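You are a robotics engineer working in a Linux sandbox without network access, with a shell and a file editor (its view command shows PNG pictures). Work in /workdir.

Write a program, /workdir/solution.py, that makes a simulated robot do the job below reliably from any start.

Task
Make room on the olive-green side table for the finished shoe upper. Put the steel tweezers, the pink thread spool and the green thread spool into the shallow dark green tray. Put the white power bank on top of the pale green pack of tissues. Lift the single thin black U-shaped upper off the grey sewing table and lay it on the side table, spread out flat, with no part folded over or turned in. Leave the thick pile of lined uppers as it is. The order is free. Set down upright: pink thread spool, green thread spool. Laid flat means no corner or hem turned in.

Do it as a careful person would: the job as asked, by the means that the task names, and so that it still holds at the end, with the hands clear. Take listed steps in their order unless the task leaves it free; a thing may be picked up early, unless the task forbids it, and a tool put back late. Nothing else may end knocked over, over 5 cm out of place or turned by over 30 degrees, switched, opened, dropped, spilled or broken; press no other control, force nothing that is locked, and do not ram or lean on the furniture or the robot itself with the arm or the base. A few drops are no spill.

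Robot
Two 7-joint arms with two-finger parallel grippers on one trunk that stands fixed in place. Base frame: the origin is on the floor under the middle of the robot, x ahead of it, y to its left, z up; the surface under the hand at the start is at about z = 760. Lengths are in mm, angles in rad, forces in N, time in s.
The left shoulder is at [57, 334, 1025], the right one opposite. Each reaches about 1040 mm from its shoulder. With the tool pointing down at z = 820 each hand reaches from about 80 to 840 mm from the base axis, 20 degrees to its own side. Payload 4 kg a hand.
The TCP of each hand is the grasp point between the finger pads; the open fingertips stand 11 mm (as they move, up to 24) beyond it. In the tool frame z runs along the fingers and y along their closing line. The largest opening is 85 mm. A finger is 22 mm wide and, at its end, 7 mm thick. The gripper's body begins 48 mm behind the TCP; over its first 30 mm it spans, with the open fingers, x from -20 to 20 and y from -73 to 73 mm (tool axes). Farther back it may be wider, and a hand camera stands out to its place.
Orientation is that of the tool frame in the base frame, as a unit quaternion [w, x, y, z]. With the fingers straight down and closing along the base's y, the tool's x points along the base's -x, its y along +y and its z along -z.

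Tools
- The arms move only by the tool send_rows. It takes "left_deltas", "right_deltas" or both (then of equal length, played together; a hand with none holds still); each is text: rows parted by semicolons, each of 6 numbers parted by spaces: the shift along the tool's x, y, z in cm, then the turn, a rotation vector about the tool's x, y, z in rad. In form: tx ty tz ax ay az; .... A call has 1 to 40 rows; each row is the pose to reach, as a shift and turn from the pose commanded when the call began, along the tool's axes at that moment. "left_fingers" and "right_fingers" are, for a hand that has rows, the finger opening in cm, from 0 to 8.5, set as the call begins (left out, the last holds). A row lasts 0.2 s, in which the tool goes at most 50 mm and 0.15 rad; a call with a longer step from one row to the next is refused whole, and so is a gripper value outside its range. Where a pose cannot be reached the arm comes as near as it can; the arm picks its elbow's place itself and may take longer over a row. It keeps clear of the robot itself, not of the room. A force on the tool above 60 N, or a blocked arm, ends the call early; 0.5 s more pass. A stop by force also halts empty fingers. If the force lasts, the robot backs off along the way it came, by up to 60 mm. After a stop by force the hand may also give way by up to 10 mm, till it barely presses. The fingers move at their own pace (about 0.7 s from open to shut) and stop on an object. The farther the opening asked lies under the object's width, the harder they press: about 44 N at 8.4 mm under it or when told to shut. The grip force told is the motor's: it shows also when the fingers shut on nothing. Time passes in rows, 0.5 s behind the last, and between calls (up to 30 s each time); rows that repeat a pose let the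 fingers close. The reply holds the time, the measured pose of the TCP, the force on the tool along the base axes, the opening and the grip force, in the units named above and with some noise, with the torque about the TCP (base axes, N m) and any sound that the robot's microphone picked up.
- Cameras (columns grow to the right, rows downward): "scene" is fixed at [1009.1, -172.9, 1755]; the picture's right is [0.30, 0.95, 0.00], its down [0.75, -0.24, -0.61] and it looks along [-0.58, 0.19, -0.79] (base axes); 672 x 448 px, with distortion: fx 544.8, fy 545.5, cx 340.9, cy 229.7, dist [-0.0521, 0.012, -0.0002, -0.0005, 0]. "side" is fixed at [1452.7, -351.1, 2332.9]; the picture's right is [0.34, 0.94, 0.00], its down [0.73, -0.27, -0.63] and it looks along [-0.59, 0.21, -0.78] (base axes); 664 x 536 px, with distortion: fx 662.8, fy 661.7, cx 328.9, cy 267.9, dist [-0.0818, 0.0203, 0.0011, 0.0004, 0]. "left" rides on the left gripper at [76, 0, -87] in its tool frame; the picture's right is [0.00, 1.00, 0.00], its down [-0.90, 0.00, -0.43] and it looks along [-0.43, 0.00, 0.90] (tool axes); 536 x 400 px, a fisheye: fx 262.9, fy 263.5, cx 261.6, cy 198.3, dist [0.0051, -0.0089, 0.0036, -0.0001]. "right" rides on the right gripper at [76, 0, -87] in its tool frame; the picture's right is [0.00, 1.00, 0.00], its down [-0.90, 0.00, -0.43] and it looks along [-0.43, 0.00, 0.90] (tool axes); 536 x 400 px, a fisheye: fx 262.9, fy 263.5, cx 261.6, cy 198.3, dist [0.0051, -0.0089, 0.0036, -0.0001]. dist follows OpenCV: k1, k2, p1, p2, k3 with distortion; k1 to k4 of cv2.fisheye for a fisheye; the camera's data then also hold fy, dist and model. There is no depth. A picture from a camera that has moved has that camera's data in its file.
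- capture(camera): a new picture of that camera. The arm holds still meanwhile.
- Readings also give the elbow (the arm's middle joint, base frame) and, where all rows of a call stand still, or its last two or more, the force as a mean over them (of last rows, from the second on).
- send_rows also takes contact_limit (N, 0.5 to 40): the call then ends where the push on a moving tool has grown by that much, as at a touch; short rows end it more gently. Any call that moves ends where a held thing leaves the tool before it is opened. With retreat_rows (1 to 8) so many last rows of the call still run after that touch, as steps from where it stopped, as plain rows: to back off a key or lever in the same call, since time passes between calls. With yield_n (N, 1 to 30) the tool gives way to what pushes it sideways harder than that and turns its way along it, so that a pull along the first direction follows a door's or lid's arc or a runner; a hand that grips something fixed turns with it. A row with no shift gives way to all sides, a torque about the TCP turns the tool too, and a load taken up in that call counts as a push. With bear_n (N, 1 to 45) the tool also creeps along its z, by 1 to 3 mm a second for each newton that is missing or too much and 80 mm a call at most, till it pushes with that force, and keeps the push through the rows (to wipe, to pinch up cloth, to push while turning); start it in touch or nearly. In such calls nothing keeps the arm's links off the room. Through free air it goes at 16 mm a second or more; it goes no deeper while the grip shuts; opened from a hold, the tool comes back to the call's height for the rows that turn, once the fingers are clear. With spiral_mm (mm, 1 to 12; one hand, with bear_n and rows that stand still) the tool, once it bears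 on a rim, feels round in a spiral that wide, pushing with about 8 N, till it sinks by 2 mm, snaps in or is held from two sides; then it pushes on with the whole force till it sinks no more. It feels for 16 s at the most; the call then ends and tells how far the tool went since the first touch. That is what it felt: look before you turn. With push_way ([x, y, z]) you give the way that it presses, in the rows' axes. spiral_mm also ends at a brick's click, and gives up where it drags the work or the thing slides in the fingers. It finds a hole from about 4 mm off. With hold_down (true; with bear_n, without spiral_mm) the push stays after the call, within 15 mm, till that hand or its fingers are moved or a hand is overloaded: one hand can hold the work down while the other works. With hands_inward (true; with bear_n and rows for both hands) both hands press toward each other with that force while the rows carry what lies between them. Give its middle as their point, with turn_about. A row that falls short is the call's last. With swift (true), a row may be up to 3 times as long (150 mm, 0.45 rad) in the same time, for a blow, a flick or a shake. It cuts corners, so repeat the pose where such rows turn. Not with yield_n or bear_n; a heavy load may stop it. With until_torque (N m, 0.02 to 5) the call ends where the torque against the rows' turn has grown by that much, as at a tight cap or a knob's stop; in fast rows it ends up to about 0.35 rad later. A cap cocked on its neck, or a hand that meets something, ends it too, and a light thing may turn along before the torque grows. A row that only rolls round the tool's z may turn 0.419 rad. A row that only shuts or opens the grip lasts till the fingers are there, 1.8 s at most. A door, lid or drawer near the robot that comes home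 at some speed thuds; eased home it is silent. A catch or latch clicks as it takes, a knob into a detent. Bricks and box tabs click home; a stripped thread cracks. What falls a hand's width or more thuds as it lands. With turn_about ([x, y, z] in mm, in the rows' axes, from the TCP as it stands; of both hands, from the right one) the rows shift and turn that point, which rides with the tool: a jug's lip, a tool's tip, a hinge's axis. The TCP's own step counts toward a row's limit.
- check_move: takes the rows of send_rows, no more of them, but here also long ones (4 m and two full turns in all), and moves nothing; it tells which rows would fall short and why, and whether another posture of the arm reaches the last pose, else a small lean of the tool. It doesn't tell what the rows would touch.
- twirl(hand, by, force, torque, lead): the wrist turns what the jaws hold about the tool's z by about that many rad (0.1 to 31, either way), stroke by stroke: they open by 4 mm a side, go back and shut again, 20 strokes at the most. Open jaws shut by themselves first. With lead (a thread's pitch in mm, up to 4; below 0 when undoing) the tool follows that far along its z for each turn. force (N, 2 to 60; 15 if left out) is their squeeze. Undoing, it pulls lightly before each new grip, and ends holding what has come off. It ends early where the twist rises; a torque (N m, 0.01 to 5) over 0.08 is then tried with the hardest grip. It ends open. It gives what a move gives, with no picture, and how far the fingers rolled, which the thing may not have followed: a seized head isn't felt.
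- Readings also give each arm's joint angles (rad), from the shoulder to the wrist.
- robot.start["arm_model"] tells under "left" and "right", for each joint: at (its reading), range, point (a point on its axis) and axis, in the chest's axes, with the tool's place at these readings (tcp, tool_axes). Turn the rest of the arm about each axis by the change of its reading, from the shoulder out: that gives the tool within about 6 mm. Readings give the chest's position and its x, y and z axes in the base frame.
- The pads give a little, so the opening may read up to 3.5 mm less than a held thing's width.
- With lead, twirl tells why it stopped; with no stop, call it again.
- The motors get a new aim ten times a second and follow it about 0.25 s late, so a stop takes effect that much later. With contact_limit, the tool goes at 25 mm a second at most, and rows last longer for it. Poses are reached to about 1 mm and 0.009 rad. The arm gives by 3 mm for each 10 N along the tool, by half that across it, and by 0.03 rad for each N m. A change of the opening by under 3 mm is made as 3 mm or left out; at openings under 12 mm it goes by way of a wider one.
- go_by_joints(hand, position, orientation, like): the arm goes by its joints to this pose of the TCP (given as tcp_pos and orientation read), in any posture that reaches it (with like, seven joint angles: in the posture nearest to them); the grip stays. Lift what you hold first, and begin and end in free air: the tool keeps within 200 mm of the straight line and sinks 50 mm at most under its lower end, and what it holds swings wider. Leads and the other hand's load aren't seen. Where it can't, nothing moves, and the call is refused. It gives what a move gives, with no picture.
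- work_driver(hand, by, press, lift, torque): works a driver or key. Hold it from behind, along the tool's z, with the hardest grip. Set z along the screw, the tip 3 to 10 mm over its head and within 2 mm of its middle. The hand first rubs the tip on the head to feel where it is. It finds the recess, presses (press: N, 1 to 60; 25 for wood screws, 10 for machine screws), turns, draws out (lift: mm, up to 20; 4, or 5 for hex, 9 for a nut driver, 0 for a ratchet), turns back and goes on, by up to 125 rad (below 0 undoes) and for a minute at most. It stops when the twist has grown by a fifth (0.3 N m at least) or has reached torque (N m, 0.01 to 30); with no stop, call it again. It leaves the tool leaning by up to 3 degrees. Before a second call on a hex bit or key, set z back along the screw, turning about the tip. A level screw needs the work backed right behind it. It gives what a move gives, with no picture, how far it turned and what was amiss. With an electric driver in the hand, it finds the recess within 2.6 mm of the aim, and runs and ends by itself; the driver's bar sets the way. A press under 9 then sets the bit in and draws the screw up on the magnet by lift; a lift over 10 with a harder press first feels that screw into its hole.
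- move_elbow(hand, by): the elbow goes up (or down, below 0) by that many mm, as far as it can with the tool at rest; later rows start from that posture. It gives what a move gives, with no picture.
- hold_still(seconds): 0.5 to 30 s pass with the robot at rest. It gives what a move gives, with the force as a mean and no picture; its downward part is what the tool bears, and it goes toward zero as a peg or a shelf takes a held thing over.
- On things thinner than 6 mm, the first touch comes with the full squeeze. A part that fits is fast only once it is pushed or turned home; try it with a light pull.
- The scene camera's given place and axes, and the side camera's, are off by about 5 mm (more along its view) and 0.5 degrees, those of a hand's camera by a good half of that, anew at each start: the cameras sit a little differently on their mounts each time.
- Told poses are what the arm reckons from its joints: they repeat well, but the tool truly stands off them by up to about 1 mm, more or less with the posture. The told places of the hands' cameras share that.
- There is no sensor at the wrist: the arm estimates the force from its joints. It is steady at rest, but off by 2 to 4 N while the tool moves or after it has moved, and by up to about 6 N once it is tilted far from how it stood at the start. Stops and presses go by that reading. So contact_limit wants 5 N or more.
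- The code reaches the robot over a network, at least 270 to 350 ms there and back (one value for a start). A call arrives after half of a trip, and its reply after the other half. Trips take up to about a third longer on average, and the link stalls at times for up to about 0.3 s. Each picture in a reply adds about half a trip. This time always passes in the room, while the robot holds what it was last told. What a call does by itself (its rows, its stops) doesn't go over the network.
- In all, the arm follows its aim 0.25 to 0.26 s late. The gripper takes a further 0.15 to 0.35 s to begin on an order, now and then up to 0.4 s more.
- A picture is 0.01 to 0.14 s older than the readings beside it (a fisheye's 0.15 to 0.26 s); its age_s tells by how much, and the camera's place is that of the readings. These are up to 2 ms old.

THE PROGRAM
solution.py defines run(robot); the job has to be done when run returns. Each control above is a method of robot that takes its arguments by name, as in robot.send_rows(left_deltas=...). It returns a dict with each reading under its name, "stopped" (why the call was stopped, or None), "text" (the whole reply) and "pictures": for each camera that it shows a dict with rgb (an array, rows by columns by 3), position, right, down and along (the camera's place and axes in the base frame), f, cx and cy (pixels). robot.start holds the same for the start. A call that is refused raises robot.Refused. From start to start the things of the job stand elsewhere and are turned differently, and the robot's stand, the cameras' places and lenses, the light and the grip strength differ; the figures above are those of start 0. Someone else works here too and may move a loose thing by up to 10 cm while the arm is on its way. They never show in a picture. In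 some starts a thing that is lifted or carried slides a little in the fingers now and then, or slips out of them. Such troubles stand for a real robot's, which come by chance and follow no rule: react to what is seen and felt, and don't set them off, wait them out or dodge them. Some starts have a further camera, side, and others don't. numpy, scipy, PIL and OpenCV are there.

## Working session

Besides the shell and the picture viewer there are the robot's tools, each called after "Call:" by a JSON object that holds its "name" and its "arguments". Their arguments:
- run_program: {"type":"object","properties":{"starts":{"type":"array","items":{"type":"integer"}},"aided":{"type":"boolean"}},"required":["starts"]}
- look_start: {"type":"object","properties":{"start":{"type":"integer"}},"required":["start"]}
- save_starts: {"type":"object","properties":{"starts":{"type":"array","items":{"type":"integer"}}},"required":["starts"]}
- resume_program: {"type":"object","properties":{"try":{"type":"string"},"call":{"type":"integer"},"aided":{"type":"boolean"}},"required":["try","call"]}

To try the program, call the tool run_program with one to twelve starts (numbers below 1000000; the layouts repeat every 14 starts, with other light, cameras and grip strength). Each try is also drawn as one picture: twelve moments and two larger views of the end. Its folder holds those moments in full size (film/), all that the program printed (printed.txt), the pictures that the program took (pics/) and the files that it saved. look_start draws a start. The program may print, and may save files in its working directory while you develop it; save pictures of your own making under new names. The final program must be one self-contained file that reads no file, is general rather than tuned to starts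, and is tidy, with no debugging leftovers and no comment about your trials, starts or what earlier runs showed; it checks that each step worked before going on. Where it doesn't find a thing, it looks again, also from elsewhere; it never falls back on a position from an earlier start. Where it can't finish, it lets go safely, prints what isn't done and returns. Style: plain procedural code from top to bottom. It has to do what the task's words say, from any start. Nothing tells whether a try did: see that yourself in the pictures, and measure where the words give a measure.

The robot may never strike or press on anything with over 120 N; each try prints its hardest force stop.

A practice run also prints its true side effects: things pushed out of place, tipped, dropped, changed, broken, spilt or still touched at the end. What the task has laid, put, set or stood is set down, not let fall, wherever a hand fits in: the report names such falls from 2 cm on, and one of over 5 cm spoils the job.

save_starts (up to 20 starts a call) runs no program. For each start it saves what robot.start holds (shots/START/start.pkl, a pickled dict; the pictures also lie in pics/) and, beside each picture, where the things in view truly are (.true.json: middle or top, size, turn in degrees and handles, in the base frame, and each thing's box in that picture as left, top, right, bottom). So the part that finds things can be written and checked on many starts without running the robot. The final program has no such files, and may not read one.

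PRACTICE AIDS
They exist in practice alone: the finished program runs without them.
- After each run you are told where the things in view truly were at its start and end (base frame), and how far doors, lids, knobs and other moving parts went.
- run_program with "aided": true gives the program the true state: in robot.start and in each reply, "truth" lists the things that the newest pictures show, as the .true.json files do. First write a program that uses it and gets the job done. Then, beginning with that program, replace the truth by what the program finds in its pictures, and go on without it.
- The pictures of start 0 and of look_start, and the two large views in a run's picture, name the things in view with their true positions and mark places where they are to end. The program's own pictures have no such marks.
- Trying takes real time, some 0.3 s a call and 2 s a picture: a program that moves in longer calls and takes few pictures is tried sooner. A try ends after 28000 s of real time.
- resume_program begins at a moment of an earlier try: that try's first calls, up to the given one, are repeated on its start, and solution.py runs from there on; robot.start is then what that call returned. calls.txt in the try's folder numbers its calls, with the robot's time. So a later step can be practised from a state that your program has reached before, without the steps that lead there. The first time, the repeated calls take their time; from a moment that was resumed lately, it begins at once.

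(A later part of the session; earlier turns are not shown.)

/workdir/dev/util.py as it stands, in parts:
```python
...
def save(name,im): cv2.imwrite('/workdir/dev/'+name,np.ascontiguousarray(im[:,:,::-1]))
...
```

Call:
{"name": "run_program", "arguments": {"starts": [4,35,47,17,39,25]}}

```text
start 4: the program ran to its end; ended at 17 s after 4 calls; force stops 0; side effects: none; picture: runs/016_start4/film.png
truly, at the start (base frame, mm): tweezers middle [438.0, 439.0, 764.0], turned -91.0 degrees; bobbin tray middle [383.0, -306.0, 765.0], turned -128.0 degrees; thread spool middle [517.0, 184.0, 781.0], turned -69.0 degrees; thread spool middle [493.0, 343.0, 781.0], turned -178.0 degrees; power bank middle [432.0, 171.0, 770.0], turned -91.0 degrees; pack of tissues middle [486.0, -508.0, 772.0], turned -75.0 degrees; shoe upper middle [674.0, -166.0, 762.0], its own corners [[563.0, -103.0, 762.0], [559.0, -258.0, 762.0], [827.0, -266.0, 762.0], [731.0, 7.0, 762.0]], 100% lying open; side table top [570.0, 350.0, 760.0], turned -90.0 degrees
truly, at the end (base frame, mm): tweezers middle [438.0, 439.0, 764.0], turned -91.0 degrees; bobbin tray middle [383.0, -306.0, 765.0], turned -128.0 degrees; thread spool middle [517.0, 184.0, 781.0], turned -69.0 degrees; thread spool middle [493.0, 343.0, 781.0], turned -178.0 degrees; power bank middle [432.0, 171.0, 770.0], turned -91.0 degrees; pack of tissues middle [486.0, -508.0, 772.0], turned -75.0 degrees; shoe upper middle [674.0, -166.0, 762.0], its own corners [[563.0, -103.0, 762.0], [559.0, -258.0, 762.0], [827.0, -266.0, 762.0], [731.0, 7.0, 762.0]], 100% lying open; side table top [570.0, 350.0, 760.0], turned -90.0 degrees; foot pressure screw middle [548.0, -637.0, 1019.0],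 turned to 135.0 degrees (shut 0.0, open 270.0); take-up lever middle [491.0, -647.0, 969.0], turned to 0.0 degrees (shut 0.0, open 45.0); pre-tension nut middle [463.0, -675.0, 980.0], turned to 135.0 degrees (shut 0.0, open 270.0)
truly, parts that move: foot pressure screw turns from 0 (shut) to 270 (open) degrees: 135 at the start, 135 to 135 on the way, 135 at the end; pre-tension nut turns from 0 (shut) to 270 (open) degrees: 135 at the start, 135 to 135 on the way, 135 at the end; take-up lever turns from 0 (shut) to 45 (open) degrees: 0 at the start, 0 to 0 on the way, 0 at the end

start 35: the program ran to its end; ended at 17 s after 4 calls; force stops 0; side effects: none; picture: runs/016_start35/film.png
truly, at the start (base frame, mm): tweezers middle [508.0, 417.0, 764.0], turned -113.0 degrees; bobbin tray middle [448.0, -55.0, 765.0], turned -2.0 degrees; thread spool middle [668.0, 255.0, 781.0], turned -43.0 degrees; thread spool middle [651.0, 407.0, 781.0], turned 171.0 degrees; power bank middle [412.0, 219.0, 770.0], turned -106.0 degrees; pack of tissues middle [516.0, -291.0, 772.0], turned -47.0 degrees; shoe upper middle [674.0, -67.0, 762.0], its own corners [[563.0, -3.0, 762.0], [559.0, -158.0, 762.0], [827.0, -166.0, 762.0], [731.0, 107.0, 762.0]], 100% lying open; side table top [570.0, 450.0, 760.0], turned -90.0 degrees
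truly, at the end (base frame, mm): tweezers middle [508.0, 417.0, 764.0], turned -113.0 degrees; bobbin tray middle [448.0, -55.0, 765.0], turned -2.0 degrees; thread spool middle [668.0, 255.0, 781.0], turned -43.0 degrees; thread spool middle [651.0, 407.0, 781.0], turned 171.0 degrees; power bank middle [412.0, 219.0, 770.0], turned -106.0 degrees; pack of tissues middle [516.0, -291.0, 772.0], turned -47.0 degrees; shoe upper middle [674.0, -67.0, 762.0], its own corners [[563.0, -3.0, 762.0], [559.0, -158.0, 762.0], [827.0, -166.0, 762.0], [731.0, 107.0, 762.0]], 100% lying open; side table top [570.0, 450.0, 760.0], turned -90.0 degrees; foot pressure screw middle [548.0, -537.0, 1019.0], turned to 135.0 degrees (shut 0.0, open 270.0); take-up lever middle [490.0, -547.0, 969.0], turned to 0.0 degrees (shut 0.0, open 45.0); pre-tension nut middle [463.0, -575.0, 980.0], turned to 135.0 degrees (shut 0.0, open 270.0); foot lifter middle [589.0, -520.0, 862.0], turned to -0.0 degrees (shut 0.0, open 80.0); tension nut middle [470.0, -574.0, 877.0], turned to 135.0 degrees (shut 0.0, open 270.0); slide plate middle [530.0, -498.0, 760.0], slid to -0.0 (shut 0.0, open 45.0); presser foot middle [539.0, -538.0, 784.0], slid to -0.0 (shut 0.0, open 13.0)
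truly, parts that move: foot pressure screw turns from 0 (shut) to 270 (open) degrees: 135 at the start, 135 to 135 on the way, 135 at the end; take-up lever turns from 0 (shut) to 45 (open) degrees: 0 at the start, 0 to 0 on the way, 0 at the end; pre-tension nut turns from 0 (shut) to 270 (open) degrees: 135 at the start, 135 to 135 on the way, 135 at the end; foot lifter turns from 0 (shut) to 80 (open) degrees: -0 at the start, -0 to -0 on the way, -0 at the end; tension nut turns from 0 (shut) to 270 (open) degrees: 135 at the start, 135 to 135 on the way, 135 at the end; slide plate slides from 0 (shut) to 45 (open) mm: -0 at the start, -0 to -0 on the way, -0 at the end; presser foot slides from 0 (shut) to 13 (open) mm: -0 at the start, -0 to -0 on the way, -0 at the end

start 47: the program ran to its end; ended at 17 s after 4 calls; force stops 0; side effects: none; picture: runs/016_start47/film.png
truly, at the start (base frame, mm): tweezers middle [388.0, 203.0, 764.0], turned 151.0 degrees; bobbin tray middle [472.0, -247.0, 765.0], turned 3.0 degrees; thread spool middle [624.0, 181.0, 781.0], turned 37.0 degrees; thread spool middle [766.0, 329.0, 781.0], turned -122.0 degrees; power bank middle [407.0, 436.0, 770.0], turned -119.0 degrees; pack of tissues middle [497.0, -418.0, 772.0], turned -95.0 degrees; shoe upper middle [674.0, -66.0, 762.0], its own corners [[563.0, -3.0, 762.0], [559.0, -158.0, 762.0], [827.0, -166.0, 762.0], [731.0, 107.0, 762.0]], 100% lying open; side table top [570.0, 450.0, 760.0], turned -90.0 degrees
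truly, at the end (base frame, mm): tweezers middle [388.0, 203.0, 764.0], turned 151.0 degrees; bobbin tray middle [472.0, -247.0, 765.0], turned 3.0 degrees; thread spool middle [624.0, 181.0, 781.0], turned 37.0 degrees; thread spool middle [766.0, 329.0, 781.0], turned -122.0 degrees; power bank middle [407.0, 436.0, 770.0], turned -119.0 degrees; pack of tissues middle [497.0, -418.0, 772.0], turned -95.0 degrees; shoe upper middle [674.0, -66.0, 762.0], its own corners [[563.0, -3.0, 762.0], [559.0, -158.0, 762.0], [827.0, -166.0, 762.0], [731.0, 107.0, 762.0]], 100% lying open; side table top [570.0, 450.0, 760.0], turned -90.0 degrees; foot pressure screw middle [548.0, -537.0, 1019.0], turned to 135.0 degrees (shut 0.0, open 270.0); take-up lever middle [491.0, -547.0, 969.0], turned to 0.0 degrees (shut 0.0, open 45.0); pre-tension nut middle [463.0, -575.0, 980.0], turned to 135.0 degrees (shut 0.0, open 270.0); foot lifter middle [589.0, -520.0, 862.0], turned to -0.0 degrees (shut 0.0, open 80.0); tension nut middle [471.0, -574.0, 877.0], turned to 135.0 degrees (shut 0.0, open 270.0); slide plate middle [530.0, -498.0, 760.0], slid to -0.0 (shut 0.0, open 45.0); presser foot middle [539.0, -538.0, 784.0], slid to -0.0 (shut 0.0, open 13.0)
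truly, parts that move: foot pressure screw turns from 0 (shut) to 270 (open) degrees: 135 at the start, 135 to 135 on the way, 135 at the end; pre-tension nut turns from 0 (shut) to 270 (open) degrees: 135 at the start, 135 to 135 on the way, 135 at the end; foot lifter turns from 0 (shut) to 80 (open) degrees: -0 at the start, -0 to -0 on the way, -0 at the end; tension nut turns from 0 (shut) to 270 (open) degrees: 135 at the start, 135 to 135 on the way, 135 at the end; needle bar slides from 0 (shut) to 31 (open) mm: 0 at the start, 0 to 0 on the way, 0 at the end; slide plate slides from 0 (shut) to 45 (open) mm: -0 at the start, -0 to -0 on the way, -0 at the end; presser foot slides from 0 (shut) to 13 (open) mm: -0 at the start, -0 to -0 on the way, -0 at the end; take-up lever turns from 0 (shut) to 45 (open) degrees: 0 at the start, 0 to 0 on the way, 0 at the end

start 17: the program ran to its end; ended at 18 s after 4 calls; force stops 0; side effects: none; picture: runs/016_start17/film.png
truly, at the start (base frame, mm): tweezers middle [279.0, 143.0, 764.0], turned -129.0 degrees; bobbin tray middle [304.0, -99.0, 765.0], turned -178.0 degrees; thread spool middle [419.0, 542.0, 781.0], turned 60.0 degrees; thread spool middle [358.0, 522.0, 781.0], turned -108.0 degrees; power bank middle [494.0, 371.0, 770.0], turned 74.0 degrees; pack of tissues middle [331.0, -322.0, 772.0], turned 90.0 degrees; shoe upper middle [574.0, -66.0, 762.0], its own corners [[463.0, -3.0, 762.0], [459.0, -158.0, 762.0], [727.0, -166.0, 762.0], [631.0, 107.0, 762.0]], 100% lying open; side table top [470.0, 450.0, 760.0], turned -90.0 degrees
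truly, at the end (base frame, mm): tweezers middle [279.0, 143.0, 764.0], turned -129.0 degrees; bobbin tray middle [304.0, -99.0, 765.0], turned -178.0 degrees; thread spool middle [419.0, 542.0, 781.0], turned 60.0 degrees; thread spool middle [358.0, 522.0, 781.0], turned -108.0 degrees; power bank middle [494.0, 371.0, 770.0], turned 74.0 degrees; pack of tissues middle [331.0, -322.0, 772.0], turned 90.0 degrees; shoe upper middle [574.0, -66.0, 762.0], its own corners [[463.0, -3.0, 762.0], [459.0, -158.0, 762.0], [727.0, -166.0, 762.0], [631.0, 107.0, 762.0]], 100% lying open; side table top [470.0, 450.0, 760.0], turned -90.0 degrees; foot pressure screw middle [448.0, -537.0, 1019.0], turned to 135.0 degrees (shut 0.0, open 270.0); pre-tension nut middle [363.0, -575.0, 980.0], turned to 135.0 degrees (shut 0.0, open 270.0); foot lifter middle [489.0, -520.0, 862.0], turned to -0.0 degrees (shut 0.0, open 80.0); slide plate middle [430.0, -498.0, 760.0], slid to -0.0 (shut 0.0, open 45.0); presser foot middle [439.0, -538.0, 784.0], slid to -0.0 (shut 0.0, open 13.0); lined upper middle [674.0, -422.0, 762.0], its own corners [[554.0, -348.0, 762.0], [546.0, -491.0, 762.0], [790.0, -563.0, 762.0], [780.0, -273.0, 761.0]], 100% lying open; lined upper middle [676.0, -436.0, 771.0], its own corners [[550.0, -364.0, 771.0], [555.0, -507.0, 771.0], [778.0, -587.0, 770.0], [796.0, -298.0, 771.0]], 100% lying open; lined upper middle [673.0, -434.0, 767.0], its own corners [[552.0, -354.0, 767.0], [547.0, -497.0, 767.0], [766.0, -591.0, 764.0], [801.0, -303.0, 767.0]], 100% lying open
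truly, parts that move: foot pressure screw turns from 0 (shut) to 270 (open) degrees: 135 at the start, 135 to 135 on the way, 135 at the end; pre-tension nut turns from 0 (shut) to 270 (open) degrees: 135 at the start, 135 to 135 on the way, 135 at the end; foot lifter turns from 0 (shut) to 80 (open) degrees: -0 at the start, -0 to -0 on the way, -0 at the end; slide plate slides from 0 (shut) to 45 (open) mm: -0 at the start, -0 to -0 on the way, -0 at the end; presser foot slides from 0 (shut) to 13 (open) mm: -0 at the start, -0 to -0 on the way, -0 at the end

start 39: the program ran to its end; ended at 17 s after 4 calls; force stops 0; side effects: none; picture: runs/016_start39/film.png
truly, at the start (base frame, mm): tweezers middle [491.0, 132.0, 764.0], turned -135.0 degrees; bobbin tray middle [408.0, -196.0, 765.0], turned -112.0 degrees; thread spool middle [384.0, 404.0, 781.0], turned 22.0 degrees; thread spool middle [453.0, 310.0, 781.0], turned 61.0 degrees; power bank middle [350.0, 196.0, 770.0], turned -102.0 degrees; pack of tissues middle [398.0, -397.0, 772.0], turned 118.0 degrees; shoe upper middle [674.0, -116.0, 762.0], its own corners [[563.0, -53.0, 762.0], [559.0, -208.0, 762.0], [827.0, -216.0, 762.0], [731.0, 57.0, 762.0]], 100% lying open; side table top [570.0, 400.0, 760.0], turned -90.0 degrees
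truly, at the end (base frame, mm): tweezers middle [491.0, 132.0, 764.0], turned -135.0 degrees; bobbin tray middle [408.0, -196.0, 765.0], turned -112.0 degrees; thread spool middle [384.0, 404.0, 781.0], turned 22.0 degrees; thread spool middle [453.0, 310.0, 781.0], turned 61.0 degrees; power bank middle [350.0, 196.0, 770.0], turned -102.0 degrees; pack of tissues middle [398.0, -397.0, 772.0], turned 118.0 degrees; shoe upper middle [674.0, -116.0, 762.0], its own corners [[563.0, -53.0, 762.0], [559.0, -208.0, 762.0], [827.0, -216.0, 762.0], [731.0, 57.0, 762.0]], 100% lying open; side table top [570.0, 400.0, 760.0], turned -90.0 degrees; foot pressure screw middle [548.0, -587.0, 1019.0], turned to 135.0 degrees (shut 0.0, open 270.0); take-up lever middle [491.0, -597.0, 969.0], turned to 0.0 degrees (shut 0.0, open 45.0); pre-tension nut middle [463.0, -625.0, 980.0], turned to 135.0 degrees (shut 0.0, open 270.0); foot lifter middle [589.0, -570.0, 862.0], turned to -0.0 degrees (shut 0.0, open 80.0); tension nut middle [471.0, -624.0, 877.0], turned to 135.0 degrees (shut 0.0, open 270.0)
truly, parts that move: foot pressure screw turns from 0 (shut) to 270 (open) degrees: 135 at the start, 135 to 135 on the way, 135 at the end; foot lifter turns from 0 (shut) to 80 (open) degrees: -0 at the start, -0 to -0 on the way, -0 at the end; take-up lever turns from 0 (shut) to 45 (open) degrees: 0 at the start, 0 to 0 on the way, 0 at the end; pre-tension nut turns from 0 (shut) to 270 (open) degrees: 135 at the start, 135 to 135 on the way, 135 at the end; tension nut turns from 0 (shut) to 270 (open) degrees: 135 at the start, 135 to 135 on the way, 135 at the end

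start 25: the program ran to its end; ended at 18 s after 4 calls; force stops 0; side effects: none; picture: runs/016_start25/film.png
truly, at the start (base frame, mm): tweezers middle [491.0, 132.0, 764.0], turned -135.0 degrees; bobbin tray middle [408.0, -196.0, 765.0], turned -112.0 degrees; thread spool middle [384.0, 404.0, 781.0], turned 22.0 degrees; thread spool middle [453.0, 310.0, 781.0], turned 61.0 degrees; power bank middle [350.0, 196.0, 770.0], turned -102.0 degrees; pack of tissues middle [398.0, -397.0, 772.0], turned 118.0 degrees; shoe upper middle [674.0, -116.0, 762.0], its own corners [[563.0, -53.0, 762.0], [559.0, -208.0, 762.0], [827.0, -216.0, 762.0], [731.0, 57.0, 762.0]], 100% lying open; side table top [570.0, 400.0, 760.0], turned -90.0 degrees
truly, at the end (base frame, mm): tweezers middle [491.0, 132.0, 764.0], turned -135.0 degrees; bobbin tray middle [408.0, -196.0, 765.0], turned -112.0 degrees; thread spool middle [384.0, 404.0, 781.0], turned 22.0 degrees; thread spool middle [453.0, 310.0, 781.0], turned 61.0 degrees; power bank middle [350.0, 196.0, 770.0], turned -102.0 degrees; pack of tissues middle [398.0, -397.0, 772.0], turned 118.0 degrees; shoe upper middle [674.0, -116.0, 762.0], its own corners [[563.0, -53.0, 762.0], [559.0, -208.0, 762.0], [827.0, -216.0, 762.0], [731.0, 57.0, 762.0]], 100% lying open; side table top [570.0, 400.0, 760.0], turned -90.0 degrees; foot pressure screw middle [548.0, -587.0, 1019.0], turned to 135.0 degrees (shut 0.0, open 270.0); take-up lever middle [491.0, -597.0, 969.0], turned to 0.0 degrees (shut 0.0, open 45.0); pre-tension nut middle [463.0, -625.0, 980.0], turned to 135.0 degrees (shut 0.0, open 270.0); foot lifter middle [589.0, -570.0, 862.0], turned to -0.0 degrees (shut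 0.0, open 80.0); tension nut middle [471.0, -624.0, 877.0], turned to 135.0 degrees (shut 0.0, open 270.0)
truly, parts that move: foot pressure screw turns from 0 (shut) to 270 (open) degrees: 135 at the start, 135 to 135 on the way, 135 at the end; pre-tension nut turns from 0 (shut) to 270 (open) degrees: 135 at the start, 135 to 135 on the way, 135 at the end; foot lifter turns from 0 (shut) to 80 (open) degrees: -0 at the start, -0 to -0 on the way, -0 at the end; needle bar slides from 0 (shut) to 31 (open) mm: 0 at the start, 0 to 0 on the way, 0 at the end; tension nut turns from 0 (shut) to 270 (open) degrees: 135 at the start, 135 to 135 on the way, 135 at the end; take-up lever turns from 0 (shut) to 45 (open) degrees: 0 at the start, 0 to 0 on the way, 0 at the end
```

```bash
cd /workdir; for d in runs/016_start*; do head -2 $d/out.txt | cut -c1-260; done; tail -2 runs/016_start4/out.txt | cut -c1-700; python - <<'E'
import sys;sys.path.insert(0,'dev')
import util as U,cv2
U.save('m.png',cv2.imread('runs/016_start4/film.png')[:,:,::-1])
print(cv2.imread('runs/016_start4/film.png').shape)
E
```

```text
   8.8 left [-0.876, -0.086, -0.379, 1.817, -0.028, 1.401, -2.63] -> [-0.209, 0.147, -0.113, 1.559, 0.014, 1.436, 0.094] [429.3, 370.0, 1089.9] None 
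  17.2 right [0.829, 0.635, 0.068, 0.979, -0.04, 1.529, 2.368] -> [0.251, 0.164, 0.023, 1.536, -0.007, 1.443, -0.223] [429.8, -239.9, 1090.3] None 
   8.4 left [0.576, 0.394, 1.187, 1.553, -0.365, 1.44, -2.508] -> [-0.106, 0.147, 0.007, 1.557, 0.0, 1.442, 0.108] [429.5, 370.2, 1089.4] None 
  16.9 right [0.681, 0.328, -0.099, 1.567, 0.033, 1.248, 2.356] -> [0.253, 0.164, 0.026, 1.536, -0.007, 1.44, -0.222] [430.4, -240.1, 1089.8] None 
   7.5 left [2.108, -0.834, 1.419, 1.681, 0.824, 1.607, 2.419] -> [-0.108, 0.148, 0.003, 1.557, 0.0, 1.442, 0.113] [429.8, 370.0, 1089.7] None 
  15.9 right [0.803, 0.349, -0.003, 1.285, 0.002, 1.508, 2.335] -> [0.253, 0.164, 0.024, 1.534, -0.005, 1.443, -0.229] [429.6, -240.4, 1090.3] None 
   7.4 left [-0.826, 0.693, -1.676, 1.499, 0.693, 1.695, 2.36] -> [-0.195, 0.15, -0.105, 1.555, 0.017, 1.44, 0.094] [430.0, 369.5, 1089.9] None 
  16.3 right [0.129, 0.6, -0.574, 1.223, 0.316, 1.405, 2.468] -> [0.229, 0.166, -0.01, 1.532, 0.003, 1.443, -0.234] [430.1, -239.5, 1089.8] None 
   7.1 left [2.299, -0.789, 1.377, 1.611, 0.777, 1.679, 2.248] -> [-0.086, 0.145, 0.03, 1.56, -0.002, 1.436, 0.117] [430.4, 370.3, 1089.7] None 
  15.8 right [0.051, 0.386, -0.654, 1.459, 0.236, 1.375, 2.426] -> [0.178, 0.168, -0.072, 1.531, 0.014, 1.443, -0.246] [430.2, -240.0, 1090.4] None 
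   7.2 left [2.124, -0.798, 1.189, 1.607, 0.754, 1.813, 2.286] -> [-0.133, 0.147, -0.026, 1.56, 0.005, 1.436, 0.106] [430.1, 370.0, 1089.4] None 
  15.7 right [0.754, 0.335, -0.031, 1.473, 0.012, 1.333, 2.354] -> [0.211, 0.166, -0.033, 1.532, 0.01, 1.445, -0.246] [429.8, -239.8, 1090.4] None 
  15.8 {'stopped': None, 'text': 'left hand would fall short: row 3, 4 (row 3: joint 4 at its end (1 is at the shoulder); short by 40.0 mm and 0.0 rad; no clear posture reaches the last pose from here)', 'left hand would fall short': 'row 3, 4 (row 3: joint 4 at its end (1 is at the shoulder); short by 40.0 mm and 0.0 rad; no clear posture reaches the last pose from here)', 'pictures': {}}
  15.8 {'stopped': None, 'text': 'every row is in reach', 'every row is in reach': '', 'pictures': {}}
(1000, 1280, 3)
```

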